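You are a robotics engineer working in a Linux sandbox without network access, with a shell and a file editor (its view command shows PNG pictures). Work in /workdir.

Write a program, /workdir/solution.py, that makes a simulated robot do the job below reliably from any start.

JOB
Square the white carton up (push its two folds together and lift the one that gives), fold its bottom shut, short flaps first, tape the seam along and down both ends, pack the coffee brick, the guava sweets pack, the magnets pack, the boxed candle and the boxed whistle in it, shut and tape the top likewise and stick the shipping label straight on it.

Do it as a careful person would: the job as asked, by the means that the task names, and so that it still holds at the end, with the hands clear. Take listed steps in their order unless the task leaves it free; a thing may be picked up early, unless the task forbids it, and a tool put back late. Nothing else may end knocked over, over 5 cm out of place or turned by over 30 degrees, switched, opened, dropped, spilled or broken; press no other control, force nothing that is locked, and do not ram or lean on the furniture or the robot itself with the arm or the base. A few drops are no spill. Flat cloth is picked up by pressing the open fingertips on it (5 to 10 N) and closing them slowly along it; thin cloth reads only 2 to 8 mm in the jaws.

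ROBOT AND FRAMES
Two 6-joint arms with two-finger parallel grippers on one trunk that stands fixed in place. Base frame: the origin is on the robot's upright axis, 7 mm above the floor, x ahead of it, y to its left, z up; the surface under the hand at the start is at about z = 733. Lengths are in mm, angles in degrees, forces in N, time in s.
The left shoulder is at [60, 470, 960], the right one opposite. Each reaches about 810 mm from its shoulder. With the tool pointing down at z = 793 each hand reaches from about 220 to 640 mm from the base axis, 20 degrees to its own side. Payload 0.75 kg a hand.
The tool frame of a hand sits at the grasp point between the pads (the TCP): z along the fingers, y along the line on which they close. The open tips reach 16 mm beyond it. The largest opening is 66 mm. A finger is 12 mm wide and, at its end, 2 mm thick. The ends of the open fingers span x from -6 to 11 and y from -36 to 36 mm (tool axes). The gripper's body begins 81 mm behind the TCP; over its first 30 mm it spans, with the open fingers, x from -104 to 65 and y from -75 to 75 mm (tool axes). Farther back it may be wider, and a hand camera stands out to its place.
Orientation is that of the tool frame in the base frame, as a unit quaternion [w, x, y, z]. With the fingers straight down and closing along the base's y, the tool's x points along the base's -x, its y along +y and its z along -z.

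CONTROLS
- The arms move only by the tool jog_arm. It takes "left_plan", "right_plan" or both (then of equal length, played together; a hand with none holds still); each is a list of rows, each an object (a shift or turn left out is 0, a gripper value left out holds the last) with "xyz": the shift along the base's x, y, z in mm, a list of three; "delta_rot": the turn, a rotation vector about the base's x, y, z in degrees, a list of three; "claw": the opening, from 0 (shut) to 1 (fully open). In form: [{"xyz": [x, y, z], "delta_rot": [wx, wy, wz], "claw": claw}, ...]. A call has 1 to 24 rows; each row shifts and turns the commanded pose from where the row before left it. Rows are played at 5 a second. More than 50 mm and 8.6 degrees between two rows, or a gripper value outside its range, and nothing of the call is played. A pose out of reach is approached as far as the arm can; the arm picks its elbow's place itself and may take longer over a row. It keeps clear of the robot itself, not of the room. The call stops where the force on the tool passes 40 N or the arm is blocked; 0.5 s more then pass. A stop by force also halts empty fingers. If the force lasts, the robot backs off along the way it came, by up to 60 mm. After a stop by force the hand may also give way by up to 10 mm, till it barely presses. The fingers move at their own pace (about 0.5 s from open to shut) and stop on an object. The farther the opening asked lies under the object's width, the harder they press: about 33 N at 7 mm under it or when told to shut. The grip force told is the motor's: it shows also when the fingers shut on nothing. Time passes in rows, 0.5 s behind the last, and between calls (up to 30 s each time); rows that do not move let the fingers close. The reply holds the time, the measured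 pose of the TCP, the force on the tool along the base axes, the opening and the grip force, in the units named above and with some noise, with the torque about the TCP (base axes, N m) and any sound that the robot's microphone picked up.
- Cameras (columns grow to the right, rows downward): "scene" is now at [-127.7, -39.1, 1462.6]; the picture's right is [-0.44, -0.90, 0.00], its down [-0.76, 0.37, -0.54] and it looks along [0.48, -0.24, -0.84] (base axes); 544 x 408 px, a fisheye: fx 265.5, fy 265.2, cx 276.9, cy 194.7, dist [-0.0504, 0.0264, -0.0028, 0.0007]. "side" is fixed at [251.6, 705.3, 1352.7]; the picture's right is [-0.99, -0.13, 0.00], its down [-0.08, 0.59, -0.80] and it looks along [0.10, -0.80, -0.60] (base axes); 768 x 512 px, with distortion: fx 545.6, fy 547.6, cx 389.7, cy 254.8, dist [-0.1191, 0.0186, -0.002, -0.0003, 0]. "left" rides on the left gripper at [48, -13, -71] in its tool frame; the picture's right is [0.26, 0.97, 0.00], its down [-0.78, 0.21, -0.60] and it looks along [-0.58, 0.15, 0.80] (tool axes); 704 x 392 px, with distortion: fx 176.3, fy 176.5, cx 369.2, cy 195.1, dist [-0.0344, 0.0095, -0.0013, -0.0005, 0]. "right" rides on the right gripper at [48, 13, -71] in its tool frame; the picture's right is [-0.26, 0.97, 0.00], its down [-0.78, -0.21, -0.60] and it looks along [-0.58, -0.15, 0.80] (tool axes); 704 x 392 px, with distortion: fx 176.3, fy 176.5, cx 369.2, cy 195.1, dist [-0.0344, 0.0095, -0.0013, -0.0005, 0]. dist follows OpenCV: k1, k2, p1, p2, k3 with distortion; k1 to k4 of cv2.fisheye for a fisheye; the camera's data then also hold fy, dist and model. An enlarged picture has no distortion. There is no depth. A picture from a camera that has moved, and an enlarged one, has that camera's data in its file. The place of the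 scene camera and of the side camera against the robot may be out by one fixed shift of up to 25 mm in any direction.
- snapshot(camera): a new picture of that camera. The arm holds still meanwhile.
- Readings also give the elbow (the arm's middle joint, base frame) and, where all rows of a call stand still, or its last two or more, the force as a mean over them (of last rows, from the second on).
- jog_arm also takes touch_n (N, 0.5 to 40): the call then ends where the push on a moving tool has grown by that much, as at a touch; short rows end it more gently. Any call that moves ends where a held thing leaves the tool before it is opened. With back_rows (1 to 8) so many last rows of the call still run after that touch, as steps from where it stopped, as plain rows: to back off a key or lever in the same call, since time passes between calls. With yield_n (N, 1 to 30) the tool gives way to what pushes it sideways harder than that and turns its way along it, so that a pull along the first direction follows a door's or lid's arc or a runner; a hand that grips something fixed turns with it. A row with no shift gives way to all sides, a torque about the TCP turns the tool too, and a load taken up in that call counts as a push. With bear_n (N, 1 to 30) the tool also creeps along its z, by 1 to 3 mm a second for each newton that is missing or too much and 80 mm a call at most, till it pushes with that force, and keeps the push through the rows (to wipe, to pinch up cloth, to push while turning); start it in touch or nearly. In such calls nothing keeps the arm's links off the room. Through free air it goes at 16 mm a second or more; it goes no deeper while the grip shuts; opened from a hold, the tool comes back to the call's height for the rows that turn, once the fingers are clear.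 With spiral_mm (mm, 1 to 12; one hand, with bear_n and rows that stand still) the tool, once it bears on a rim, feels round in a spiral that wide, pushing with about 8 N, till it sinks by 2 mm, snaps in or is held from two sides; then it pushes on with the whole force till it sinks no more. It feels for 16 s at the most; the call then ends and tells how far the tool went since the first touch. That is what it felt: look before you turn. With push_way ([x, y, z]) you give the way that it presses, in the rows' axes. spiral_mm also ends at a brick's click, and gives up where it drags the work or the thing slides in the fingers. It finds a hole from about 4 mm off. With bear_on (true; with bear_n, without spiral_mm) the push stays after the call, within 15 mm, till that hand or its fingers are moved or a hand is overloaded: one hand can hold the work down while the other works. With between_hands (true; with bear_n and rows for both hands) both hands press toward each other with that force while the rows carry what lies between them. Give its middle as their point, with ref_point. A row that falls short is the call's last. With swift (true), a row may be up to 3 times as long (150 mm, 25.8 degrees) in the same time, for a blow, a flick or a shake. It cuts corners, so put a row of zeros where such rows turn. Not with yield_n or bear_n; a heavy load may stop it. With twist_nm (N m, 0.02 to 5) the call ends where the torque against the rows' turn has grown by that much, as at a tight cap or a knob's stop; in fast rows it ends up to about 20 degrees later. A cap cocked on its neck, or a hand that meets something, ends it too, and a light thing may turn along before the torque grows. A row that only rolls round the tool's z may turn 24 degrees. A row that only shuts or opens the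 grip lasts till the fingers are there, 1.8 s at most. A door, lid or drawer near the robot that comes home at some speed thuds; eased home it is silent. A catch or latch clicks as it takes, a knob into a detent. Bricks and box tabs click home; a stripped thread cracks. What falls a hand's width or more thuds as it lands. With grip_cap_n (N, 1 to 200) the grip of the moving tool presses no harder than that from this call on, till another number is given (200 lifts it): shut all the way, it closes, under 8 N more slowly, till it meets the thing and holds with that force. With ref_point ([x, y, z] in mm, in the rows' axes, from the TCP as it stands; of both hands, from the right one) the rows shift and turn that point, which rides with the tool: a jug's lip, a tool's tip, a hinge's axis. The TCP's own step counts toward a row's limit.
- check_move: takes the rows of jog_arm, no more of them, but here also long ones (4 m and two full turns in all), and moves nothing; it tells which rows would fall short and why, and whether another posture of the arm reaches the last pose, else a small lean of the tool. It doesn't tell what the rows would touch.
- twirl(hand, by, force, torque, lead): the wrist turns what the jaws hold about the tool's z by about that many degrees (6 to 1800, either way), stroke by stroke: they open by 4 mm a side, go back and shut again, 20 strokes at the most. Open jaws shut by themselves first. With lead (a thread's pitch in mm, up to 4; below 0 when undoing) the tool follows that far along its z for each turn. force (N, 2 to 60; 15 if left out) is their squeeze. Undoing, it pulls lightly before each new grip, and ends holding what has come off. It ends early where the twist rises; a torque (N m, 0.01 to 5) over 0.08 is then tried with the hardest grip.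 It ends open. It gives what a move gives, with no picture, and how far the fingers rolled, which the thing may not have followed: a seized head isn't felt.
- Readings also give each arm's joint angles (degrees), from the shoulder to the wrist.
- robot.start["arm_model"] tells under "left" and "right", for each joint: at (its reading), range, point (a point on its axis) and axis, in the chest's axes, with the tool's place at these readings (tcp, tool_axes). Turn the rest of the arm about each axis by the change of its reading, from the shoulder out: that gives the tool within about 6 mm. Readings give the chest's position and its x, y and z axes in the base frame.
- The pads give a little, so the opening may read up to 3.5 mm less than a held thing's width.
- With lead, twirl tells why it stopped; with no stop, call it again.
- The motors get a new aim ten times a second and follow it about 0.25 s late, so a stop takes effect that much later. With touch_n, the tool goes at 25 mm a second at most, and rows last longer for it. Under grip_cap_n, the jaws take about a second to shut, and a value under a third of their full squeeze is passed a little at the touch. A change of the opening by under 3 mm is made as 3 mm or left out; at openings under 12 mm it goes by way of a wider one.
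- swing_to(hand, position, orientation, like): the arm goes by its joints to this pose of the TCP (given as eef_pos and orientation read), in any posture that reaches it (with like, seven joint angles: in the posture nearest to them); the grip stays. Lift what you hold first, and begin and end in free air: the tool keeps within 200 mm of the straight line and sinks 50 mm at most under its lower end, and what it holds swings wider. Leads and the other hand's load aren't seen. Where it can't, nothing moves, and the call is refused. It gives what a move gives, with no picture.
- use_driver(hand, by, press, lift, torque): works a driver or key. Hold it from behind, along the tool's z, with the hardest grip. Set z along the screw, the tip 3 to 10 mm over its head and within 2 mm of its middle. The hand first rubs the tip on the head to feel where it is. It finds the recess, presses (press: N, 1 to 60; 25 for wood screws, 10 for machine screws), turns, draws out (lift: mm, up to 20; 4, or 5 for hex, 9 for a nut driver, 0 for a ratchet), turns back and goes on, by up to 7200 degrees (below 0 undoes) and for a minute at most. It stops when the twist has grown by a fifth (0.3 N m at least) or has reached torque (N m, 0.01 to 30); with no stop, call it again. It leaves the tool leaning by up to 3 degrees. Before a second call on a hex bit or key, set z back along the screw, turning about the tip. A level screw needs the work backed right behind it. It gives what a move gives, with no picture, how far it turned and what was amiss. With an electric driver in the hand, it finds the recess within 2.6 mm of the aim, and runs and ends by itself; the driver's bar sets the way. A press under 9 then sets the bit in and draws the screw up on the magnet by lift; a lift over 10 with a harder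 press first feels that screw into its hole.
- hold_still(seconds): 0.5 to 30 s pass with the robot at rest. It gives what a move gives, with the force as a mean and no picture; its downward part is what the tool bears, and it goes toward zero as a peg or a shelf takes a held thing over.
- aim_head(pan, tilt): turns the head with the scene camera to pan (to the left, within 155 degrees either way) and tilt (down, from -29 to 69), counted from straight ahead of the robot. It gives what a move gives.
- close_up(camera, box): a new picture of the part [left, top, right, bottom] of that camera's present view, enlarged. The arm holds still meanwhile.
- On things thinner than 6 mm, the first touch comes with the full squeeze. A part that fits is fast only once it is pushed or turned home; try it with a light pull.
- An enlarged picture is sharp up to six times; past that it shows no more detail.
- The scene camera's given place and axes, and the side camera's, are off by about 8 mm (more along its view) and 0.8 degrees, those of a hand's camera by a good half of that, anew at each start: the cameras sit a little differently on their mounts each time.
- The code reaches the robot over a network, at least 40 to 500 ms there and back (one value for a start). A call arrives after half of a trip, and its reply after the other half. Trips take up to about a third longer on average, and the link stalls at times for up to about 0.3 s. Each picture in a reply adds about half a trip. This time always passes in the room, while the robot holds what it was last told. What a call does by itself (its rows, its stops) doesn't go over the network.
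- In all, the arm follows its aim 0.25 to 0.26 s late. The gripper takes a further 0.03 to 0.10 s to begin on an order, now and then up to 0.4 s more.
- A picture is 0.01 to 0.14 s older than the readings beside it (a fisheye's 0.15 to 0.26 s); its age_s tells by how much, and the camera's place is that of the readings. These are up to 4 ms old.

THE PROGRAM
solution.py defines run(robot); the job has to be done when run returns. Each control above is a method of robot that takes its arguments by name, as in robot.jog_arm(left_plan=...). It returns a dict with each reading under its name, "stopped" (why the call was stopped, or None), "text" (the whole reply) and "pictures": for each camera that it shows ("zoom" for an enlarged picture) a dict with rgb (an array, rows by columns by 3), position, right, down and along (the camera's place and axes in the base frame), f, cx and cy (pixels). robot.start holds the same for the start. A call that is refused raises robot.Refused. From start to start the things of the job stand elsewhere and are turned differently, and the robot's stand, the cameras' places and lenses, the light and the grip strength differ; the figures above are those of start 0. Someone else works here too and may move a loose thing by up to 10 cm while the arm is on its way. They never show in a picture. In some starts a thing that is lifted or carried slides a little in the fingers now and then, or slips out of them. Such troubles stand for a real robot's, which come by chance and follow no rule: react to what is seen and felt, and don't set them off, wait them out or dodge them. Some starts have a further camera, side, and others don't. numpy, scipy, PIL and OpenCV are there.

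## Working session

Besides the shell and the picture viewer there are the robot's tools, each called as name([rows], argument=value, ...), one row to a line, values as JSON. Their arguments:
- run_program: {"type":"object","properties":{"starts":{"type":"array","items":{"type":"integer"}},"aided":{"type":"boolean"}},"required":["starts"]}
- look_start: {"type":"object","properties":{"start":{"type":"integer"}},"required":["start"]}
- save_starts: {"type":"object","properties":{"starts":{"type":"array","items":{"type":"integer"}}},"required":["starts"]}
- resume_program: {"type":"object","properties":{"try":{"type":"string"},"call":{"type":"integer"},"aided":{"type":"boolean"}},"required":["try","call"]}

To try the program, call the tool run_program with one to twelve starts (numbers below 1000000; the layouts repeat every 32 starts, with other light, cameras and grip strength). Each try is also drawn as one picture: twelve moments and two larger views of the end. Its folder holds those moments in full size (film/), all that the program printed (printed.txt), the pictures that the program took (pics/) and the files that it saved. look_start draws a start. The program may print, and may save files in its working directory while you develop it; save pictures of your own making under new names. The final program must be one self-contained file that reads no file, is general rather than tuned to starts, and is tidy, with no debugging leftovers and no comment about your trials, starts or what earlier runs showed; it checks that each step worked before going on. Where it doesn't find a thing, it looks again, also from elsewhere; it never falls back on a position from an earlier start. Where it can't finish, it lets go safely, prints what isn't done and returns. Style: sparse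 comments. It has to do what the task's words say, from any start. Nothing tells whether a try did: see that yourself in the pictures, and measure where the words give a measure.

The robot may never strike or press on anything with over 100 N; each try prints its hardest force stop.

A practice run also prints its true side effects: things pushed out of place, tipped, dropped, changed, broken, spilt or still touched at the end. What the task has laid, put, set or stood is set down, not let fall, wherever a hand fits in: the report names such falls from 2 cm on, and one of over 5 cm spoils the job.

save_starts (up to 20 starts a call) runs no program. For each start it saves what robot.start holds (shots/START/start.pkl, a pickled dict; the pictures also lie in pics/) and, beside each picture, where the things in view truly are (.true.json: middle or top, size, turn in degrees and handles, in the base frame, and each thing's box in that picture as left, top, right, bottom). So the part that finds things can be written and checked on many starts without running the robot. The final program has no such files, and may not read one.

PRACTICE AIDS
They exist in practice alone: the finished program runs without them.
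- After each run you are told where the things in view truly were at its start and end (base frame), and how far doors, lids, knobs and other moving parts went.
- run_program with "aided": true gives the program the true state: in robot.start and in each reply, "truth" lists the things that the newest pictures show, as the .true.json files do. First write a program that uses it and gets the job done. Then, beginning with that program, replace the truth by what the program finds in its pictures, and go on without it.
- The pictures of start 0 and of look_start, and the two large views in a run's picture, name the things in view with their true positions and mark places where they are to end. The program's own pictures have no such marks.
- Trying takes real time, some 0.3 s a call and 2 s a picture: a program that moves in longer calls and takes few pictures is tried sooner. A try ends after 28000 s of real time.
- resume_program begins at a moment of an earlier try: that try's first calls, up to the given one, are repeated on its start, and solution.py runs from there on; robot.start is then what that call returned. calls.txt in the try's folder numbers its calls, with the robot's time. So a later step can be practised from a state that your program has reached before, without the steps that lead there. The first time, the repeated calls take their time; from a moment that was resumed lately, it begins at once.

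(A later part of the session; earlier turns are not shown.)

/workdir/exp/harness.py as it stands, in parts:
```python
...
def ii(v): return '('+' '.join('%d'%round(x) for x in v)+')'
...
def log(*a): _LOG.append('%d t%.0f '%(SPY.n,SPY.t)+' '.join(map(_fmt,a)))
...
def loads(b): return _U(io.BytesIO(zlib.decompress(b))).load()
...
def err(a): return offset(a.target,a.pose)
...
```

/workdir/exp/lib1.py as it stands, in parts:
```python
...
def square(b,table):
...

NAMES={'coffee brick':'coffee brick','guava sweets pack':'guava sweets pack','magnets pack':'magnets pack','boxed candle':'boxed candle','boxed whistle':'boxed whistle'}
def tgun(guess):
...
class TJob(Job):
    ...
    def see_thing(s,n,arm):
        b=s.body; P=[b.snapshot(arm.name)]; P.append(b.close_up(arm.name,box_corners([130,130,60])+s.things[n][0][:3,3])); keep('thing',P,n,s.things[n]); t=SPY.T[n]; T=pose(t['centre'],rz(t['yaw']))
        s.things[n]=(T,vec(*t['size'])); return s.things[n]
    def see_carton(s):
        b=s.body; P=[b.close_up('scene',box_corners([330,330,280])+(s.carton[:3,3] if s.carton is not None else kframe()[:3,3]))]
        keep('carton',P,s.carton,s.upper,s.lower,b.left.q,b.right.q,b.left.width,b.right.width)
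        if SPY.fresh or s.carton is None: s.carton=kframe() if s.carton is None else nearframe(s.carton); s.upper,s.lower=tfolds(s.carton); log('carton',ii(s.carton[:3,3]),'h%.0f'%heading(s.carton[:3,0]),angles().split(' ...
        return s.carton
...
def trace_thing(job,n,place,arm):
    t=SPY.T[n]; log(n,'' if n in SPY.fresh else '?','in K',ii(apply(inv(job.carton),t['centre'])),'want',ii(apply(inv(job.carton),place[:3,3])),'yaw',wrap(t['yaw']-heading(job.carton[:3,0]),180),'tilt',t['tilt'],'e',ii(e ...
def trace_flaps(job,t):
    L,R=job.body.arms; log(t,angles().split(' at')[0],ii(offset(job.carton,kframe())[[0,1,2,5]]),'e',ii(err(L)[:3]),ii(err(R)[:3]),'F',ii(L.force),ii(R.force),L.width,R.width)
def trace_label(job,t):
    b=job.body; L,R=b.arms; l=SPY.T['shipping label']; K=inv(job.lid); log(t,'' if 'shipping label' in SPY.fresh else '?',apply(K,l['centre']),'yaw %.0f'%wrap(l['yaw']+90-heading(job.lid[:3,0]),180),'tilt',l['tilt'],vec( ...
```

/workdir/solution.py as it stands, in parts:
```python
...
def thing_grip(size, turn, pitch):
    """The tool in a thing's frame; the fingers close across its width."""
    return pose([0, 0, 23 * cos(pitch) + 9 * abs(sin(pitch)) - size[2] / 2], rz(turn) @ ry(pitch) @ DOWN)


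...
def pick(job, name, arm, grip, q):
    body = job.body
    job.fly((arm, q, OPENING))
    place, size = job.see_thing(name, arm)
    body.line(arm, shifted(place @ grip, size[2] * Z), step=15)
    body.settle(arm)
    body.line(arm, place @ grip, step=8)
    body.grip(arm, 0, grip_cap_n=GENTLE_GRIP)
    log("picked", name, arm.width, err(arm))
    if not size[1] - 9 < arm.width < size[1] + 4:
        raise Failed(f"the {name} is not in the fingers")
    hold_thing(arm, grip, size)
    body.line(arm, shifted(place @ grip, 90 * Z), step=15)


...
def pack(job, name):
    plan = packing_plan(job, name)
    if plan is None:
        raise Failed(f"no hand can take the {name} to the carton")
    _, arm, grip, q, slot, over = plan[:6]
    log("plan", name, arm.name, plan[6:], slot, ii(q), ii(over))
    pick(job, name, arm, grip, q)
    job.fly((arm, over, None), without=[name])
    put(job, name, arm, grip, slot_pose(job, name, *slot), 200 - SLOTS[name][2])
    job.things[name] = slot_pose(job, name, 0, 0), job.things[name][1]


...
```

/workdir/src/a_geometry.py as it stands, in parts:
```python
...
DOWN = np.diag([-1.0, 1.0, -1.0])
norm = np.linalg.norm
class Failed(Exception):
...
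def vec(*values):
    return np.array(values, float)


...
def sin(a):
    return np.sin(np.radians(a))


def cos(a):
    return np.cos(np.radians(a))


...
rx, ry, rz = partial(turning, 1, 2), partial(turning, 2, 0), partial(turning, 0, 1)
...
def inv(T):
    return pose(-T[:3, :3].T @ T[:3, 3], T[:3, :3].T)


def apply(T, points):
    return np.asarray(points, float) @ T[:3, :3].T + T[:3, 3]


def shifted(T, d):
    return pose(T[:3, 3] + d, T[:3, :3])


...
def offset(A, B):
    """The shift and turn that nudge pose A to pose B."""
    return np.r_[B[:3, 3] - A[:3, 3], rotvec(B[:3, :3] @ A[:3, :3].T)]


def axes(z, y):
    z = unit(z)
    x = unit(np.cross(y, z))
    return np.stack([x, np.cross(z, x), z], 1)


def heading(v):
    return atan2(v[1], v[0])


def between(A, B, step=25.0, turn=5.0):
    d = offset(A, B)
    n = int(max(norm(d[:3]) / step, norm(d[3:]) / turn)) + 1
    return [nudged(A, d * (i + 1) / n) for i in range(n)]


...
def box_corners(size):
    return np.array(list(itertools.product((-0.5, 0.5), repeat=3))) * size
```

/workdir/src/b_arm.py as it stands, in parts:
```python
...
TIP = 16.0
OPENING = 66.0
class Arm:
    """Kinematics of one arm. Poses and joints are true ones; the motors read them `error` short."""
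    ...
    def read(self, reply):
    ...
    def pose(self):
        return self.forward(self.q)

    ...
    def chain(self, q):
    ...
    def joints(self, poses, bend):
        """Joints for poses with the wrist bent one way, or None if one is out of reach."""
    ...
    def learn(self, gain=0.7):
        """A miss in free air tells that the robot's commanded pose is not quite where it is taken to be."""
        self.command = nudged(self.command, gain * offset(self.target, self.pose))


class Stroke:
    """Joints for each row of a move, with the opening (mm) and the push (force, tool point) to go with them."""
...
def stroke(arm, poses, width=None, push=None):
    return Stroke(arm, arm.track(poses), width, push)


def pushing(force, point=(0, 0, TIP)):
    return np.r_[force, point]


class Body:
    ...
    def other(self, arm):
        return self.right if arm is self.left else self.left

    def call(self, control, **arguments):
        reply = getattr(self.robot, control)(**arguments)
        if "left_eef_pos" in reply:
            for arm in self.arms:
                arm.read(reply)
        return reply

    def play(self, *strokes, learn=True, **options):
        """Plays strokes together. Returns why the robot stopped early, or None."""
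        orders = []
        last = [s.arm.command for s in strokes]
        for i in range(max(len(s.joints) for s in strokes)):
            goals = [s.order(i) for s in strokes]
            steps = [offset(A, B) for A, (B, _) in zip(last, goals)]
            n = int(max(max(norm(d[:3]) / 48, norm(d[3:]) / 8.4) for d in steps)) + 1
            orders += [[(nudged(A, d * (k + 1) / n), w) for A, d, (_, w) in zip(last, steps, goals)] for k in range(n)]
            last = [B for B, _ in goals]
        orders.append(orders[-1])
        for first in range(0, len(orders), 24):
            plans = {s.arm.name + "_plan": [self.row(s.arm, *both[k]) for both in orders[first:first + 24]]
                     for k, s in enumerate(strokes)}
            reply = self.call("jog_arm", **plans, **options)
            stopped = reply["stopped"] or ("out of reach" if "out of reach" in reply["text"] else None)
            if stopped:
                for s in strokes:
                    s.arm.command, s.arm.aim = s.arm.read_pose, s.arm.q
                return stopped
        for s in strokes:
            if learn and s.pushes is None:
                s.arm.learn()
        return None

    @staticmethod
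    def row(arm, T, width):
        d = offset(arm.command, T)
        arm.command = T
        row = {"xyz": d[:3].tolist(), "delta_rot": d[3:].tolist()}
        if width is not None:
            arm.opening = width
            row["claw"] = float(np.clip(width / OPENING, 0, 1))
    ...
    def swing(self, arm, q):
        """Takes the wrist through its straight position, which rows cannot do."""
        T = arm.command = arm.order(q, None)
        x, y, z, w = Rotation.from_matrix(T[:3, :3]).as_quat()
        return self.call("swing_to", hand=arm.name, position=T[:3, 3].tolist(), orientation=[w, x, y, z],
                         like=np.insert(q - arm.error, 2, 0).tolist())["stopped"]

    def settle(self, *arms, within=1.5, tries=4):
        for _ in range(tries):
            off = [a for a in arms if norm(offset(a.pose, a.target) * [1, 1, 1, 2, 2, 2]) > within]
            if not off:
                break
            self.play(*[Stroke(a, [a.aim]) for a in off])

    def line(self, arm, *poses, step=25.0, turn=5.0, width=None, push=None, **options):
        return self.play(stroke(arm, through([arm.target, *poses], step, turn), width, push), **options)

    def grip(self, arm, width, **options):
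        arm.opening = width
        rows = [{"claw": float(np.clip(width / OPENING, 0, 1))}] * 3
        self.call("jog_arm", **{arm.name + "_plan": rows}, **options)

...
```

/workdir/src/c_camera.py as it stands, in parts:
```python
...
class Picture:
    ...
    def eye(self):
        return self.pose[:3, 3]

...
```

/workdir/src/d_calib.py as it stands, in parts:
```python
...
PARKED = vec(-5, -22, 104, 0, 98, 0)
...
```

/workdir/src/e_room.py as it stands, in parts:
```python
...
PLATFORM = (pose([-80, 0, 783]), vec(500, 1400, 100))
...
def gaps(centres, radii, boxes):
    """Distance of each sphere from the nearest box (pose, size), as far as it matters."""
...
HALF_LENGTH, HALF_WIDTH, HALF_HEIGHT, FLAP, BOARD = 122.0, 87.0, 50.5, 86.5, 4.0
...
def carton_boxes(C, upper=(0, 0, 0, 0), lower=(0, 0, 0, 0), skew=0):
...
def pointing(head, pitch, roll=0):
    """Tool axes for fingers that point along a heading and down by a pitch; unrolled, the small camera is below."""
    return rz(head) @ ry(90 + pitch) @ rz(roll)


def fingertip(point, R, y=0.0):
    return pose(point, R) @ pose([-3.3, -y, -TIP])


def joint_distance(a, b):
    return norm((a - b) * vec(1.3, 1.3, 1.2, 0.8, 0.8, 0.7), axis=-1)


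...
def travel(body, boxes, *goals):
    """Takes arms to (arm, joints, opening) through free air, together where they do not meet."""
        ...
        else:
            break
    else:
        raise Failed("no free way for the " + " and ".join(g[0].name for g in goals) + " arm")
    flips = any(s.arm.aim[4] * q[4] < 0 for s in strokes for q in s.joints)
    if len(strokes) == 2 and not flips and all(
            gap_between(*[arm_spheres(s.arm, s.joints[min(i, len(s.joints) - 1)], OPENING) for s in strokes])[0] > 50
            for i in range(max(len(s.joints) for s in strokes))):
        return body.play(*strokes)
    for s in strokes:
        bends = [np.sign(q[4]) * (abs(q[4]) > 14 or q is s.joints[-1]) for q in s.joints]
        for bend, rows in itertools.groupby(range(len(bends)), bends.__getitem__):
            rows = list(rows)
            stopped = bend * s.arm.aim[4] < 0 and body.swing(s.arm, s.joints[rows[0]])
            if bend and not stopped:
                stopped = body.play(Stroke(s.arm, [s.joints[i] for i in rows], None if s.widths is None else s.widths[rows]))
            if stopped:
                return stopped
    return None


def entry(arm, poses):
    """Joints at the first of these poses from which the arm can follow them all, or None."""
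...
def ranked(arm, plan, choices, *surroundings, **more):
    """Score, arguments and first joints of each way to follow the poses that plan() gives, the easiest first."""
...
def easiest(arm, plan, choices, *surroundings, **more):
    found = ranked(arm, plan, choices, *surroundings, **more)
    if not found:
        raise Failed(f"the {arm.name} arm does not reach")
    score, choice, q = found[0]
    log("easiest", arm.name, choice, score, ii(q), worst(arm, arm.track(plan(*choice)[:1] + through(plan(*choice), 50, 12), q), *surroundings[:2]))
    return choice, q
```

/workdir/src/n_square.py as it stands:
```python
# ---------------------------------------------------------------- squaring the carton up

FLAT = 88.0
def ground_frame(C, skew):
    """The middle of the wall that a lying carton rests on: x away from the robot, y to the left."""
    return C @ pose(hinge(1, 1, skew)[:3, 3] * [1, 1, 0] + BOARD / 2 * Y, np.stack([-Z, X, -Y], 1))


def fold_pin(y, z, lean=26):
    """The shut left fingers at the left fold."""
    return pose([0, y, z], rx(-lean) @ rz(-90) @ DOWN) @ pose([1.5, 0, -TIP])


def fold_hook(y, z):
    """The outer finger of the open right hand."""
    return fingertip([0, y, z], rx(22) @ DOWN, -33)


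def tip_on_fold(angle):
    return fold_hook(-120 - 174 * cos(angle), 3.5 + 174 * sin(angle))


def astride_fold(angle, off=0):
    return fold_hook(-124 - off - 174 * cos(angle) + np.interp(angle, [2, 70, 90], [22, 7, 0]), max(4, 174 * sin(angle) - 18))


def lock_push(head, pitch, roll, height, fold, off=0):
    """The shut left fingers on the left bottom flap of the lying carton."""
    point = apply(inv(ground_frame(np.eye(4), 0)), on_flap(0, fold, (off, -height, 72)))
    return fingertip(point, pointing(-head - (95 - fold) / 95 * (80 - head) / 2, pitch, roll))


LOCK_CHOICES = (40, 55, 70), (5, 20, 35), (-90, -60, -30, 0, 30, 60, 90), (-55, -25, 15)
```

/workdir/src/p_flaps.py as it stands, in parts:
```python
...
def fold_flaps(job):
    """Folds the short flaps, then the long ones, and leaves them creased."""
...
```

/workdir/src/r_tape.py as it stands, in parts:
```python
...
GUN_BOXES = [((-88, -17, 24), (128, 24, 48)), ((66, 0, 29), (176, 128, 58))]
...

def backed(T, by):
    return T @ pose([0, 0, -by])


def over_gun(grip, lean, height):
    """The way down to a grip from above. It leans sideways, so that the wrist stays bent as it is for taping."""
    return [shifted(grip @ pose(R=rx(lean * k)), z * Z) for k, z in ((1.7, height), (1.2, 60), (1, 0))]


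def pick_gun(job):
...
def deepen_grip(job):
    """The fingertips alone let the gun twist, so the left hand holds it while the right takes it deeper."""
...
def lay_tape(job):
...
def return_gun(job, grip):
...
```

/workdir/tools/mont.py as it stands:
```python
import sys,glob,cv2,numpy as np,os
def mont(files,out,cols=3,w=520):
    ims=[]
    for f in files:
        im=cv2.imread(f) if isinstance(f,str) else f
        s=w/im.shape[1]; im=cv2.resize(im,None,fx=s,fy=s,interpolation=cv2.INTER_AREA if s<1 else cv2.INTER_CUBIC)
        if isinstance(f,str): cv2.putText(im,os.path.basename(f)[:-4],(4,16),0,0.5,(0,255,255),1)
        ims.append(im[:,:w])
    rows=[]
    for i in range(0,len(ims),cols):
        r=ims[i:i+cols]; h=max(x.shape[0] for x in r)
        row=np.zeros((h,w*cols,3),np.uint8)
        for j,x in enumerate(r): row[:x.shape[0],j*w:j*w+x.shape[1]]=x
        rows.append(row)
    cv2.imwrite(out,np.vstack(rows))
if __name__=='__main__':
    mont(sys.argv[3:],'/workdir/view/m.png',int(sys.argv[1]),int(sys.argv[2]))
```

View /workdir/view/m.png

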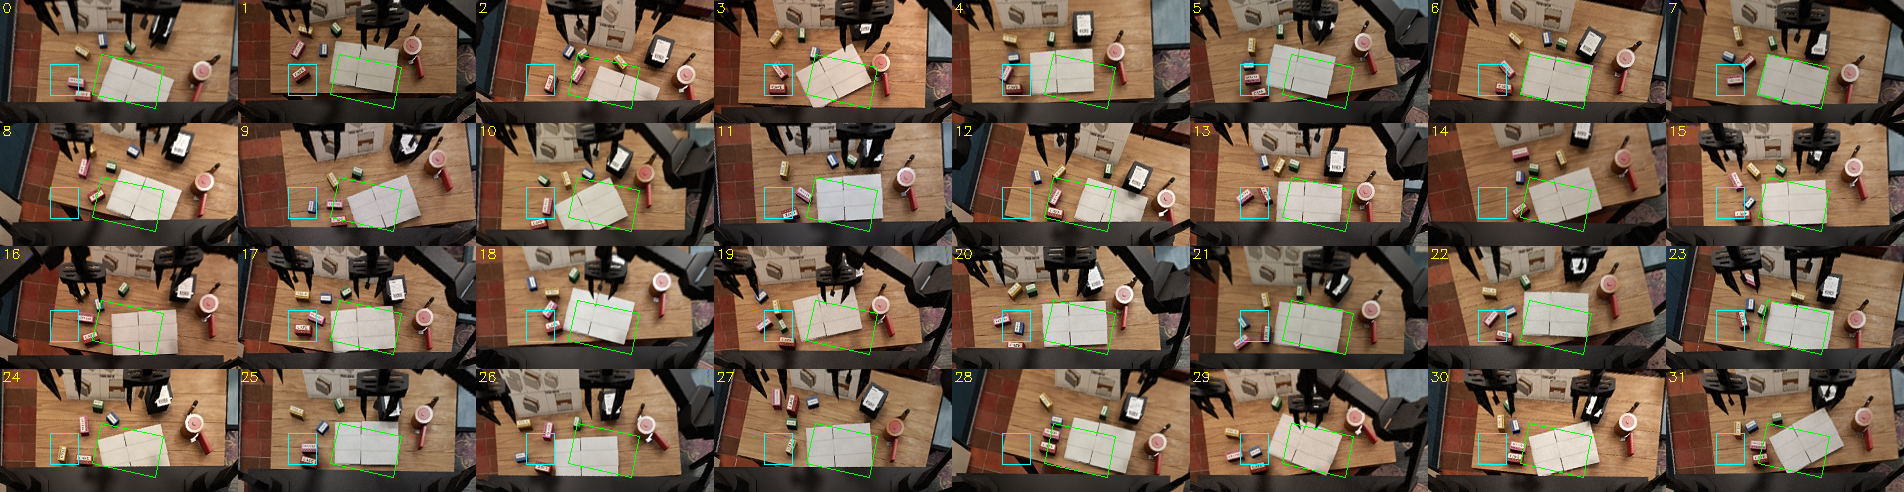

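```bash
cd /workdir && python3 - <<'EOF'
import re
def sub(f,a,b,n=1):
    s=open(f).read(); assert a in s,(f,a); open(f,'w').write(s.replace(a,b) if n==0 else s.replace(a,b,n))
# play raises, and tells what was heard
f='src/b_arm.py'
sub(f,'''"""Plays strokes together. Returns why the robot stopped early, or None."""
        orders = []''','''"""Plays strokes together and returns the sounds heard."""
        orders, heard = [], ""''')
sub(f,'''            stopped = reply["stopped"] or ("out of reach" if "out of reach" in reply["text"] else None)
            if stopped:
                for s in strokes:
                    s.arm.command, s.arm.aim = s.arm.read_pose, s.arm.q
                return stopped
''','''            self.check(reply, [s.arm for s in strokes])
            heard += "".join(line for line in reply["text"].splitlines() if line.startswith("heard"))
''')
sub(f,'''                s.arm.learn()
        return None
''','''                s.arm.learn()
        return heard

    @staticmethod
    def check(reply, arms):
        if reply["stopped"] or "out of reach" in reply["text"]:
            for arm in arms:
                arm.command, arm.aim = arm.read_pose, arm.q
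            raise Failed(f"a move was stopped: {reply['stopped'] or 'out of reach'}")
''')
sub(f,'''        return self.call("swing_to", hand=arm.name, position=T[:3, 3].tolist(), orientation=[w, x, y, z],
                         like=np.insert(q - arm.error, 2, 0).tolist())["stopped"]''','''        reply = self.call("swing_to", hand=arm.name, position=T[:3, 3].tolist(), orientation=[w, x, y, z],
                          like=np.insert(q - arm.error, 2, 0).tolist())
        self.check(reply, [arm])''')
f='src/e_room.py'
sub(f,'''            stopped = bend * s.arm.aim[4] < 0 and body.swing(s.arm, s.joints[rows[0]])
            if bend and not stopped:
                stopped = body.play(Stroke(s.arm, [s.joints[i] for i in rows], None if s.widths is None else s.widths[rows]))
            if stopped:
                return stopped
    return None
''','''            if bend * s.arm.aim[4] < 0:
                body.swing(s.arm, s.joints[rows[0]])
            if bend:
                body.play(Stroke(s.arm, [s.joints[i] for i in rows], None if s.widths is None else s.widths[rows]))
''')
sub(f,'''        return body.play(*strokes)
''','''        body.play(*strokes)
        return
''')
sub(f,'''def joint_distance(''','''def backed(T, by):
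    return T @ pose([0, 0, -by])


def from_above(T, height):
    return [shifted(T, height * Z), T]


def joint_distance(''')
sub('src/r_tape.py','''def backed(T, by):
    return T @ pose([0, 0, -by])


''','')
EOF
cat > src/m_job.py <<'EOF'
# ---------------------------------------------------------------- what is known of the work


class Job:
    def __init__(self, body, table):
        self.body, self.table = body, table
        self.top = None
        self.carton, self.skew = None, FLAT
        self.upper, self.lower = np.zeros(4), np.zeros(4)
        self.gun = self.gun_home = self.label = None
        self.things = {}
        self.places = {}

    @property
    def lid(self):
        """The frame of the shut upper face: x to the left end, y toward the robot."""
        return self.carton @ pose([0, 0, HALF_HEIGHT + BOARD / 2])

    def furniture(self):
        return [(pose([600, 0, self.table - 50]), vec(1200, 2000, 100)), PLATFORM]

    def fixtures(self, *without):
        boxes = [] if "feeder" in without else [(self.label @ pose([14, 0, -37]), vec(144, 120, 76))]
        if self.gun is not None:
            boxes += [(self.gun @ pose(middle), vec(*size)) for middle, size in GUN_BOXES]
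        return boxes

    def room(self, *without):
        boxes = self.furniture() + self.fixtures(*without) + [box for name, box in self.things.items() if name not in without]
        if "carton" not in without:
            boxes += carton_boxes(self.carton, self.upper, self.lower, self.skew)
        return boxes

    def inland(self, points):
        """How far the outermost of these points lies within the table's edge."""
        return min(cv2.pointPolygonTest(self.top, (float(x), float(y)), True) for x, y, _ in points)

    def fly(self, *goals, without=()):
        """Takes arms to (arm, joints or the poses to follow next, opening) through free air."""
        goals = [(arm, entry(arm, to) if isinstance(to, list) else to, width) for arm, to, width in goals]
        for arm, q, _ in goals:
            if q is None:
                raise Failed(f"the {arm.name} arm does not reach")
        travel(self.body, self.room(*without), *goals)

    def park(self, *arms):
        away = [(arm, PARKED, OPENING) for arm in arms or self.body.arms if joint_distance(arm.aim, PARKED) > 10]
        if away:
            self.fly(*away)
EOF
cat >> src/n_square.py <<'EOF'


def square_up(job):
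    """Opens the flat carton, and creases its left bottom flap, which then keeps it square."""
    body, (left, right) = job.body, job.body.arms
    F = ground_frame(job.carton, job.skew)

    def pressure(angle, force):
        return force * F[:3, :3] @ vec(0, cos(angle), -sin(angle))

    def swing_up(way, start, end, rows, force, pinned=True):
        angles = np.linspace(start, end, rows)
        forces = [pressure(a * (0.415 if way is tip_on_fold else 1), force) for a in angles]
        strokes = [stroke(right, [F @ way(a) for a in angles], push=[pushing(f, (3, -33, TIP)) for f in forces])]
        if pinned:
            strokes.append(stroke(left, [F @ fold_pin(120, pin_height, np.interp(a, [45, 75], [26, 35])) for a in angles],
                                  push=[pushing(f * [-1, -1, 0] - 4 * Z) for f in forces]))
        body.play(*strokes)
        trace_square(job, F, end, tips())

    def tips():
        return apply(inv(F) @ left.pose, [-1.5, 0, TIP]), apply(inv(F) @ right.pose, [3.3, -33, TIP])

    job.fly((left, [F @ fold_pin(132, 60), F @ fold_pin(116, 0)], 0),
            (right, [F @ T for T in (fold_hook(-325, 60 + 174 * cos(job.skew)), tip_on_fold(2), tip_on_fold(70), astride_fold(97))], OPENING))
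    F = ground_frame(job.see_carton(), job.skew)
    body.lines((left, F @ fold_pin(132, 16)), (right, F @ fold_hook(-305, 14)), step=10)
    body.lines((left, F @ fold_pin(132, -1)), (right, F @ fold_hook(-303, -4)), step=4, learn=False)
    pin, hook = tips()
    F, pin_height = shifted(F, (hook[2] - 0.7) * Z), pin[2] - hook[2] + 0.7
    body.line(right, F @ fold_hook(-303, 8.5), step=3)
    body.settle(right, within=1, tries=3)
    F = F @ pose([0, tips()[1][1] + 294, 0])
    body.line(left, F @ fold_pin(116, pin_height), step=4, push=pushing(pressure(0, -5) - 3 * Z))
    if job.skew > 75:
        for stage in (1.6, 1.6, 2, 17), (1.6, 14, 6, 17), (14, 35, 6, 10):
            swing_up(tip_on_fold, *stage)
        if norm(np.subtract(*tips())) < 381:
            raise Failed("the carton's fold slipped off the finger")
        swing_up(tip_on_fold, 35, 72, 8, 6)
        down = zip(np.linspace(70, 15, 10), np.linspace(0, -20, 10))
        body.play(stroke(right, [F @ shifted(tip_on_fold(angle), off * Y) for angle, off in down]), learn=False)
        body.line(right, F @ astride_fold(14, 45), F @ astride_fold(12, 25), step=8)
    body.line(right, F @ astride_fold(12), step=5, learn=False)
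    for stage in (12, 45, 10, 3), (45, 68, 7, 4), (68, 84, 6, 10):
        swing_up(astride_fold, *stage)
    job.carton, job.skew = F @ inv(ground_frame(np.eye(4), 0)), 0
    body.line(left, F @ fold_pin(140, 30, 35), F @ fold_pin(185, 110, 35))
    swing_up(astride_fold, 84, 97, 7, 10, False)
    swing_up(astride_fold, 97, 91, 4, 10, False)
    job.see_carton()
    if abs(job.skew) > 10:
        raise Failed("the carton did not come square")
    lock_square(job)
    body.line(right, F @ shifted(astride_fold(91), vec(0, -10, 15)), F @ shifted(astride_fold(91), vec(0, -40, 60)), step=10)
    job.see_carton()
    if abs(job.skew) > 12:
        raise Failed("the carton did not stay square")


def lock_square(job):
    body, left = job.body, job.body.left
    F, boxes = ground_frame(job.carton, job.skew), carton_boxes(job.carton)
    choice, q = easiest(left, lambda *c: [F @ lock_push(*c, *at) for at in ((0, 30), (0,), (45,), (90,))], LOCK_CHOICES,
                        job.room("carton") + boxes[:1] + boxes[2:], 0)
    job.fly((left, q, 0))
    body.line(left, F @ lock_push(*choice, 0, 10))
    body.play(stroke(left, [F @ lock_push(*choice, fold) for fold in np.linspace(0, 90, 22)]), learn=False)
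    trace_flaps(job, "lock")
    body.play(stroke(left, [F @ lock_push(*choice, fold, off) for fold, off in np.linspace((86, 8), (0, 30), 16)]), learn=False)
    job.upper[0] = 44
EOF
cat > src/o_carry.py <<'EOF'
# ---------------------------------------------------------------- moving the carton

LYING, STANDING, UPRIGHT = HALF_WIDTH + BOARD / 2, HALF_HEIGHT + FLAP, HALF_HEIGHT + BOARD / 2


def carton_pose(x, y, z, head, roll=0):
    return pose([x, y, z], rz(head) @ rx(roll))


def moved_to(C, place):
    return pose([*place[:2], C[2, 3]], rz(place[2] - heading(C[:3, 0])) @ C[:3, :3])


def distance_from(C, place):
    return norm(offset(C, moved_to(C, place)) * [1, 1, 0, 0, 0, 4])


def wall_grip(C, side, spot, turn, off=0):
    """Both fingertips on an end wall. They hold only when the fingers are nearly square to it."""
    R = C[:3, :3] @ rx(turn) @ axes(-side * X, -side * Y)
    return fingertip(apply(C, [side * (HALF_LENGTH + BOARD + off), *spot]), R @ ry(-9 * R[2, 0]))


def carry_course(table, start, goal):
    height = table + 215
    corners = [start, [*start[:2], height, *start[3:]], [*goal[:2], height, *goal[3:]], goal + 15 * np.eye(5)[2], goal]
    course = [start]
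    for a, b, pace in zip(corners, np.array(corners[1:]), (1, 1.4, 1, 0.25)):
        course += list(np.linspace(a, b, int(max(norm((b - a)[:3]) / 16, norm((b - a)[3:]) / 5) / pace) + 2)[1:])
    return [carton_pose(*state) for state in course]


def carry(job, goal, spot, opening):
    """Lifts the carton by its end walls and sets it down at goal (x, y, z, heading, roll)."""
    body, C = job.body, job.carton

    def plan():
        return carry_course(job.table, vec(*C[:3, 3], heading(C[:3, 0]), 90 * round(C[2, 1])), vec(*goal))

    def both(poses, offs=None):
        body.play(*[stroke(a, [wall_grip(T, a.side, spot, turns[a], off) for T in poses for off in offs or [0]],
                           push=None if offs else [pushing(-8 * a.side * T[:3, 0]) for T in poses]) for a in body.arms], learn=False)

    course, turns, entries = plan(), {}, []
    for arm in body.arms:
        def way(turn):
            return [wall_grip(C, arm.side, spot, turn, 30)] + [wall_grip(T, arm.side, spot, turn) for T in course[::-3][::-1]]
        (turns[arm],), q = easiest(arm, way, [range(0, 360, 15)], job.room("carton"), opening)
        entries.append((arm, q, opening))
    job.fly(*entries)
    C = job.see_carton()
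    course = plan()
    both([C], (30, 30))
    body.settle(*body.arms, within=2.5)
    both([C], (24, 18, 12, 8, 4, 0))
    both([C] + course)
    job.carton = course[-1]
    both(course[-1:], (0, 5, 12, 20, 30))


def stand_up(job):
    x, y, head = job.places["work"]
    carry(job, [x, y, job.table + STANDING, head, 0], (8, 0), OPENING)
    job.see_carton()


def turn_over(job):
    x, y, head = job.places["packing"]
    carry(job, [x, y, job.table + LYING, head, -90], (-40, 5), 50)
    job.see_carton()
    carry(job, [x + 10, y, job.table + UPRIGHT, head, -180], (-40, -26), 50)
    job.carton, job.skew = job.carton @ pose(R=rx(180)), -job.skew
    job.upper, job.lower = np.zeros(4), np.full(4, 90.0)
    job.see_carton()


def rim_pinch(side, lean, turn, height=0):
    """The fingers on either face of an upright long flap, from above."""
    return fingertip([side * 80, side * HALF_WIDTH, STANDING - 28 + height], ry(side * lean) @ rz(turn) @ DOWN)


def drag_open_carton(job, place):
    body, C = job.body, job.carton
    holds, entries = {}, []
    for arm in body.arms:
        def way(*hold):
            return [C @ rim_pinch(arm.side, *hold, 50)] + [T @ rim_pinch(arm.side, *hold) for T in (C, moved_to(C, place))]
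        hold, q = easiest(arm, way, [(15, 30, 45), (0, 180)], job.room("carton"), 50)
        holds[arm] = partial(rim_pinch, arm.side, *hold)
        entries.append((arm, q, 50))
    job.fly(*entries)
    C = job.see_carton()
    course = [C] + between(C, moved_to(C, place), 8, 1.5)
    body.lines(*[(a, C @ holds[a]()) for a in body.arms], step=12)
    body.play(*[Stroke(a, [a.aim] * 4, 0) for a in body.arms], learn=False, grip_cap_n=200)
    if min(a.width for a in body.arms) < 1:
        raise Failed("a hand missed the carton's flap")
    body.play(*[stroke(a, [T @ holds[a]() for T in course]) for a in body.arms], learn=False)
    job.carton = course[-1]
    body.play(*[Stroke(a, [a.aim] * 3, 50) for a in body.arms], learn=False)
    body.lines(*[(a, job.carton @ holds[a](55)) for a in body.arms], step=15)


def slide_carton(job, place):
    """One hand presses on the flat or the shut carton and takes it along."""
    body, C = job.body, job.carton
    height, force = (12, 14) if job.skew > 45 else (2 * UPRIGHT, 20)

    def way(along, turn, lean):
        press = fingertip([along, 0, 0], rz(turn) @ ry(lean) @ DOWN)
        start, end = [carton_pose(*at[:2], job.table + height, at[2]) @ press for at in ([*C[:2, 3], heading(C[:3, 0])], place)]
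        return from_above(start, 45) + from_above(end, 45)[::-1]

    choices = (0, -40, 40, -80, 80), range(0, 360, 45), (-10, 10)
    ways = [(score - abs(choice[0]) / 15, choice, q, arm) for arm in body.arms
            for score, choice, q in ranked(arm, way, choices, job.room("carton")[1:], OPENING)]
    if not ways:
        raise Failed("no hand reaches to slide the carton")
    _, choice, q, arm = max(ways, key=lambda found: found[0])
    log("plan slide", arm.name, choice, _)
    job.park(body.other(arm))
    job.fly((arm, q, OPENING))
    C = job.see_carton()
    over, start, end, off = way(*choice)
    body.line(arm, over, start, step=10, learn=False)
    body.play(stroke(arm, [start] * 2 + between(start, end, 8, 2), push=pushing(-force * Z)))
    job.carton = moved_to(C, place)
    body.line(arm, off)


def bring(job, move, place, within):
    for _ in range(3):
        if distance_from(job.carton, place) <= within:
            return
        move(job, place)
        job.see_carton()
    if distance_from(job.carton, place) > 2 * within:
        raise Failed("the carton does not come to its place")
EOF
cat > src/l_places.py <<'EOF'
# ---------------------------------------------------------------- where the work is done


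def patch(job, place, length, depth, middle=(0, 0)):
    """A box on the table, around or beside the carton's place (x, y, heading)."""
    return carton_pose(*place[:2], job.table + 15, place[2]) @ pose([*middle, 0]), vec(length, depth, 400)


def distance_between(box, boxes):
    T, size = box
    grid = [np.linspace(-s / 2, s / 2, int(s / 12) + 2) for s in size[:2]]
    return gaps(apply(T, list(itertools.product(*grid, [0]))), 0, boxes).min()


def squaring_area(job, place):
    """What the flat carton sweeps on its way to a place, and the room for the fingers at its folds."""
    now = [*job.carton[:2, 3], heading(job.carton[:3, 0])]
    return ([patch(job, at, 420, 274) for at in np.linspace(now, place, 4)[1:-1]]
            + [patch(job, place, 440, 294), patch(job, place, 540, 80, (-10, 0))])


def choose_places(job):
    """The arms serve the carton only near these places; of them the ones with most room are taken."""
    fixtures = job.fixtures()

    def footing(place, length, depth):
        T, size = patch(job, place, length, depth)
        return min(job.inland(apply(T, box_corners(size)[::2])), 0)

    def for_squaring(place):
        area = squaring_area(job, place)
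        room = min(distance_between(box, area) for box in fixtures)
        moves = sum(distance_between(box, area) < 0 for box in job.things.values())
        return min(room, 8) + 2 * min(room, 0) + footing(place, 480, 40) - 3 * moves - distance_from(job.carton, place) / 25

    def for_work(place):
        area = [patch(job, place, 250, 180), patch(job, place, 110, 80, (-175, 0))]
        room = min(distance_between(box, area) for box in fixtures)
        return min(room, 30) + min(room, 12) + footing(place, 220, 150) - abs(place[0] - 365) / 8 - abs(place[1] + 140) / 5

    def for_packing(place):
        room = min(distance_between(box, [patch(job, place, 250, 180)]) for box in fixtures)
        return min(room, 60) + footing(place, 240, 200) - abs(place[0] - 335) / 5

    grid = itertools.product
    job.places = {
        "squaring": max([(least + more, y, head) for (least, head), more, y in
                         grid([(378, 74), (366, 78), (384, 82), (404, 86)], (0, 15, 30, 50), range(-200, 21, 20))], key=for_squaring),
        "work": max([(x, y, 108 + (y + 140) / 7) for x, y in grid(range(315, 396, 10), range(-170, -104, 10))], key=for_work),
        "packing": max([(x, 15 + (x - 335) * 0.6, 97) for x in range(315, 396, 10)], key=for_packing)}
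EOF
cat > src/s_pack.py <<'EOF'
# ---------------------------------------------------------------- packing

SLOTS = {"coffee brick": (57, -37, 0), "guava sweets pack": (-55, -37, 0), "boxed candle": (55, 40, 0),
         "boxed whistle": (-40, 40, 0), "magnets pack": (55, -37, 36)}
GENTLE_GRIP = 12


def thing_grip(size, turn, pitch, along=0):
    """The tool in a thing's frame; the fingers close across its width."""
    height = TIP * cos(pitch) + 8 * abs(sin(pitch)) + size[2] / 3 - 1
    return pose([along * size[0], 0, height - size[2] / 2], rz(turn) @ ry(pitch) @ DOWN)


def opening_for(size):
    return min(OPENING, size[1] + 16)


def hold_thing(arm, grip, size):
    centres = [(x * (size[0] - size[1]) / 2, 0, 0) for x in (-1, 0, 1)]
    arm.held = np.c_[apply(inv(grip), centres), [norm(size[1:]) / 2] * 3]


def slot_pose(name, size, turn, lean):
    """A thing in the carton's frame, tipped toward the middle on its inner edge so that the hand fits in."""
    row = np.sign(SLOTS[name][1])
    edge = SLOTS[name] + vec(0, -row * size[1] / 2, 1.5 * BOARD - HALF_HEIGHT + 1)
    return pose(edge, rx(row * lean)) @ pose(size * [0, row, 1] / 2, rz(turn))


def ways_to_grip(job, arm, place, size, boxes, *choices):
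    return ranked(arm, lambda *c: from_above(place @ thing_grip(size, *c), 80), choices, boxes, opening_for(size),
                  touching=job.furniture()[:1])


def ways_into_carton(job, name, C):
    """For each arm and pitch of the grip with which a thing goes into its slot: the score and how it lies there."""
    size, boxes = job.things[name][1], carton_boxes(C)
    walls = [PLATFORM] + boxes[::3] + boxes[1::3]
    ways = {}
    for arm, pitch in itertools.product(job.body.arms, range(-30, 31, 10)):
        def way(*lie):
            return from_above(C @ slot_pose(name, size, *lie) @ thing_grip(size, 0, pitch), 200 - SLOTS[name][2])
        found = ranked(arm, way, [(0, 180), (16, 19)], walls, size[1] + 8)
        if found and found[0][0] > -9:
            ways[arm, pitch] = found[0]
    return ways


def packing_plan(job, name, place, ways, boxes):
    """Score, arm, grip, joints over the thing and lie in the slot, for a thing that lies at this place."""
    plans = [(min(score - 6, fit) + 0.2 * fit, arm, grip, q, ((lie[0] + grip[0]) % 360, lie[1]))
             for (arm, pitch), (fit, lie, _) in ways.items()
             for score, grip, q in ways_to_grip(job, arm, place, job.things[name][1], boxes, (0, 180), [pitch]) if score > 0]
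    return max(plans, key=lambda plan: plan[0], default=None)


def pick(job, name, arm, hold, q):
    body = job.body
    job.park(body.other(arm))
    job.fly((arm, q, opening_for(job.things[name][1])))
    place, size = job.see_thing(name, arm)
    grip = thing_grip(size, *hold)
    body.line(arm, shifted(place @ grip, size[2] * Z), step=15)
    body.settle(arm)
    body.line(arm, place @ grip, step=8)
    body.grip(arm, 0, grip_cap_n=GENTLE_GRIP)
    log("picked", name, arm.width, err(arm))
    if not size[1] - 9 < arm.width < size[1] + 4:
        raise Failed(f"the {name} is not in the fingers")
    hold_thing(arm, grip, size)
    body.line(arm, shifted(place @ grip, 80 * Z), step=15)
    return grip


def put(job, name, arm, grip, place, height):
    body, size = job.body, job.things[name][1]
    job.fly((arm, from_above(place @ grip, height), None), without=[name])
    body.settle(arm, within=2.5)
    grip = job.see_held(name, arm, grip)
    body.line(arm, *from_above(shifted(place @ grip, 25 * Z), height - 25), step=15)
    body.line(arm, place @ grip, step=5, learn=False)
    body.grip(arm, size[1] + 8)
    arm.held = Arm.held
    job.things[name] = place, size
    body.line(arm, shifted(place @ grip, height * Z), step=15)
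    trace_thing(job, name, place, arm)


def move_aside(job, name, C, ways, keep_free):
    """Sets a thing down outside these boxes where it can be packed from, or else nearer to the left hand."""
    left = job.body.left
    place, size = job.things[name]
    boxes = job.room(name)[1:]
    others = job.room("carton", name)[2:]
    later = [PLATFORM] + others + carton_boxes(C)
    grips = sorted([(score, arm, grip, q) for arm in job.body.arms for score, grip, q in
                    ways_to_grip(job, arm, place, size, boxes, (0, 180), range(-60, 61, 15), (0, -0.2, 0.2))],
                   key=lambda g: abs(g[2][1]) / 15 + 15 * abs(g[2][2]) - min(g[0], 8))
    grips = [g for arm in job.body.arms for g in [g for g in grips if g[1] is arm and g[0] > -3][:3]]

    def spots(xs, ys, z, boxes):
        found = []
        for x, y, turn in itertools.product(xs, ys, (0, -45, 45, 90)):
            T = pose([x, y, z + size[2] / 2], rz(heading(vec(x, y, 0) - left.shoulder) + turn))
            rim = apply(T, (size + [10, 50, 0]) / 2 * list(itertools.product(np.linspace(-1, 1, 5), np.linspace(-1, 1, 5), [0])))
            room = min(gaps(rim, 0, boxes).min(), job.inland(rim[[0, 4, 20, 24]]))
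            if room > 0:
                found.append((min(room, 15) - abs(turn) / 30 - norm(T[:2, 3] - [330, 420]) / 25, T))
        return [T for _, T in sorted(found, key=lambda f: -f[0])]

    on_table = spots(range(250, 620, 20), range(100, 560, 20), job.table, boxes + keep_free)
    ready = (T for T in on_table if packing_plan(job, name, T, ways, later))
    if job.skew > 75:
        x, y = job.carton[:2, 3]
        relays = spots([x - 30, x], y + np.arange(-60, 121, 30), job.table + 12, others)
    else:
        relays = spots(range(250, 620, 20), range(-200, 300, 20), job.table, boxes)
    relays = sorted(relays, key=lambda T: norm(T[:3, 3] - left.shoulder))
    relays = [T for T in relays if norm(T[:3, 3] - left.shoulder) < norm(place[:3, 3] - left.shoulder) - 40]
    for goal in itertools.chain(itertools.islice(ready, 12), relays):
        for (score, arm, hold, q), turn in itertools.product(grips, (0, 180)):
            T = goal @ pose(R=rz(turn))
            if any(way[0] > 0 for way in ways_to_grip(job, arm, T, size, boxes, *[[c] for c in hold])):
                log("plan aside", name[:9], arm.name, hold, round(score), ii(place[:2, 3]), ii(T[:2, 3]))
                put(job, name, arm, pick(job, name, arm, hold, q), T, 80)
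                job.see_thing(name, arm)
                return True
    return False


def make_room(job):
    """Moves the things that lie in the way of the work, or that no hand could take into the carton from there."""
    x, y, head = job.places["packing"]
    C = carton_pose(x, y, job.table + UPRIGHT, head)
    area = squaring_area(job, job.places["squaring"])
    area += [patch(job, job.places["work"], 300, 230), patch(job, job.places["packing"], 310, 290, (0, -10))]
    ways = {name: ways_into_carton(job, name, C) for name in SLOTS}

    def misplaced(name):
        later = job.room("carton", name)[1:] + carton_boxes(C)
        return distance_between(job.things[name], area) < 0 or not packing_plan(job, name, job.things[name][0], ways[name], later)

    for _ in range(12):
        names = sorted(SLOTS, key=lambda name: norm(job.things[name][0][:3, 3] - job.carton[:3, 3]))
        if not any(misplaced(name) and move_aside(job, name, C, ways[name], area) for name in names):
            break
    log("plan left", [n for n in SLOTS if misplaced(n)])


def pack(job, name):
    C, size = job.carton, job.things[name][1]
    ways = ways_into_carton(job, name, C)
    for _ in range(3):
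        plan = packing_plan(job, name, job.things[name][0], ways, job.room(name)[1:])
        if plan or not move_aside(job, name, C, ways, []):
            break
    if not plan:
        raise Failed(f"no hand can take the {name} to the carton")
    score, arm, hold, q, lie = plan
    log("plan", name[:9], arm.name[0], hold, round(score))
    grip = pick(job, name, arm, hold, q)
    put(job, name, arm, grip, job.see_carton() @ slot_pose(name, size, *lie), 200 - SLOTS[name][2])
    del job.things[name]
EOF
cat > src/t_label.py <<'EOF'
# ---------------------------------------------------------------- the label

LABEL_SPOT = vec(0, 36, 0)
LABEL_CHOICES = (0, 10, -10), (22, 30), (90, -90)


def label_pinch(label, head, pitch, roll):
    """The way to the label's overhanging end, and the way on which it peels off."""
    grip = label @ fingertip([-44, 0, 0], pointing(head, pitch, roll))
    return [backed(grip, 35), grip, shifted(backed(grip, 45), 75 * Z)]


def labelling_place(job):
    """The nearest place for the carton that leaves the right hand its way to the label."""
    x, y = job.carton[:2, 3]
    places = [(x, y, heading(job.carton[:3, 0]))] + [(job.places["packing"][0] + 15, y, 100) for y in range(-80, 131, 30)]

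    def room(place):
        boxes = job.room("carton", "feeder") + carton_boxes(moved_to(job.carton, place), job.upper, job.lower)
        ways = ranked(job.body.right, partial(label_pinch, job.label), LABEL_CHOICES, boxes, 30)
        return max([min(score, 12) - abs(choice[0]) / 3 for score, choice, _ in ways], default=-99) - place[1] / 100

    return max(places, key=room)


def stick_label(job):
    body, (left, right) = job.body, job.body.arms
    bring(job, slide_carton, labelling_place(job), 40)
    job.park(left)
    choice, q = easiest(right, partial(label_pinch, job.label), LABEL_CHOICES, job.room("feeder"), 30)
    job.fly((right, q, 30))
    before, grip, off = label_pinch(job.see_label(), *choice)
    body.line(right, before)
    body.settle(right)
    body.line(right, grip, step=6)
    body.settle(right)
    body.grip(right, 0, grip_cap_n=200)
    body.line(right, off, step=5, learn=False)
    grip = inv(job.label) @ grip
    right.held = np.c_[apply(inv(grip), [(-15, 0, -15), (15, 0, -35)]), (42, 42)]

    def at(back, height):
        return job.lid @ pose(LABEL_SPOT + [back, 0, height]) @ grip

    job.fly((right, [at(16, 110), at(0, 5), at(-50, 10)], None))
    body.line(right, at(16, 85), step=10)
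    body.settle(right)
    grip = job.see_held_label(grip)
    body.line(right, at(16, 80), step=6)
    body.settle(right)
    body.line(right, at(16, 55), at(9, 40), at(3, 20), at(0, 7), step=4, learn=False)
    right.held = Arm.held
    trace_label(job, "laid")

    def dab(x, z, *lean):
        return job.lid @ fingertip(LABEL_SPOT + [x, 0, z], pointing(*lean))

    def press(x):
        body.line(left, shifted(left.target, 12 * Z), dab(x, 12, *lean), dab(x, 0, *lean), step=7, learn=False)
        body.play(stroke(left, [dab(x, 0, *lean)] * 2, push=pushing(-8 * Z)))

    lean, q = easiest(left, lambda *lean: [dab(45, 40, *lean), dab(45, 0, *lean), dab(-48, 0, *lean)], [[180], (45, 55, 65)],
                      job.room("carton"), 44)
    job.fly((left, q, 44))
    press(45)
    press(22)
    body.line(right, at(0, 9), learn=False)
    body.grip(right, 8)
    body.line(right, at(-32, 10), step=4, learn=False)
    body.line(right, at(-100, 80))
    for x in (0, -24, -48):
        press(x)
    body.line(left, shifted(left.target, 50 * Z))
    trace_label(job, "done")
EOF
cat > src/u_main.py <<'EOF'
# ---------------------------------------------------------------- the job


def open_carton(job):
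    bring(job, slide_carton, job.places["squaring"], 16)
    square_up(job)


def shut_flaps(job):
    bring(job, drag_open_carton, job.places["work"], 14)
    fold_flaps(job)


def tape_seam(job):
    pick_gun(job)
    deepen_grip(job)
    return_gun(job, lay_tape(job))


def fill(job):
    bring(job, drag_open_carton, job.places["packing"], 35)
    for name in SLOTS:
        pack(job, name)


STEPS = [("room", make_room), ("square", open_carton), ("stand", stand_up), ("fold1", shut_flaps), ("tape1", tape_seam),
         ("flip", turn_over), ("pack", fill), ("fold2", shut_flaps), ("tape2", tape_seam), ("label", stick_label)]
EOF
python3 - <<'EOF'
def sub(f,a,b,n=1):
    s=open(f).read(); assert a in s,(f,a); open(f,'w').write(s.replace(a,b) if n==0 else s.replace(a,b,n))
sub('/workdir/src/b_arm.py','''    def grip(self''','''    def lines(self, *goals, step=25.0, **options):
        return self.play(*[stroke(arm, between(arm.target, T, step)) for arm, T in goals], **options)

    def grip(self''')
open('/workdir/tools/sub.py','w').write('''def sub(f,a,b,n=1):
    f='/workdir/'+f; s=open(f).read(); assert a in s,(f,a); open(f,'w').write(s.replace(a,b) if n==0 else s.replace(a,b,n))
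def cut(f,a,b,new):
    f='/workdir/'+f; s=open(f).read(); i=s.index(a); j=s.index(b,i) if b else len(s); open(f,'w').write(s[:i]+new+s[j:])
''')
EOF
cat tools/truth.py
```

```text
import json,glob,pickle
def truth(s):
    T={}
    for f in glob.glob(f'/workdir/shots/{s}/pics/*.true.json'):
        for t in json.load(open(f))['things']: T[t['name']]=t
    return T
def start(s): return pickle.load(open(f'/workdir/shots/{s}/start.pkl','rb'))
```

```bash
cd /workdir; cat > /tmp/t.py <<'EOF'
exec(open('/workdir/tools/load.py').read())
F=sorted(glob.glob('/workdir/runs/*/kp_*scenes*')); print([f.split('/')[3] for f in F])
seen={}
for f in F: seen[f.split('/')[3].split('start')[1]]=f
ims=[]
for s in list(seen)[:6]:
    (sc,table),T=loads(open(seen[s],'rb').read()); ims.append(sc); print(s,[(p.rgb.shape,round(p.focal[0])) for p in sc])
cv2.imwrite('/workdir/view/m.png',np.vstack([np.hstack([cv2.copyMakeBorder(p.rgb[...,::-1],0,544-p.rgb.shape[0],0,544-p.rgb.shape[1],0) for p in sc]) for sc in ims[:2]]))
EOF
python3 /tmp/t.py
```

```text
['008_start25', '009_start4', '011_start1', '011_start12', '040_start16', '040_start22', '040_start4', '047_start1', '047_start22', '047_start4']
25 [((544, 544, 3), 931), ((544, 544, 3), 1040), ((544, 544, 3), 869)]
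4 [((544, 544, 3), 932), ((544, 544, 3), 1034), ((544, 544, 3), 865)]
1 [((544, 544, 3), 932), ((544, 544, 3), 1034), ((544, 544, 3), 871)]
12 [((544, 544, 3), 931), ((544, 544, 3), 1034), ((544, 544, 3), 869)]
16 [((544, 544, 3), 932), ((544, 544, 3), 1043), ((544, 544, 3), 865)]
22 [((544, 544, 3), 932), ((544, 544, 3), 1042), ((544, 544, 3), 871)]
```

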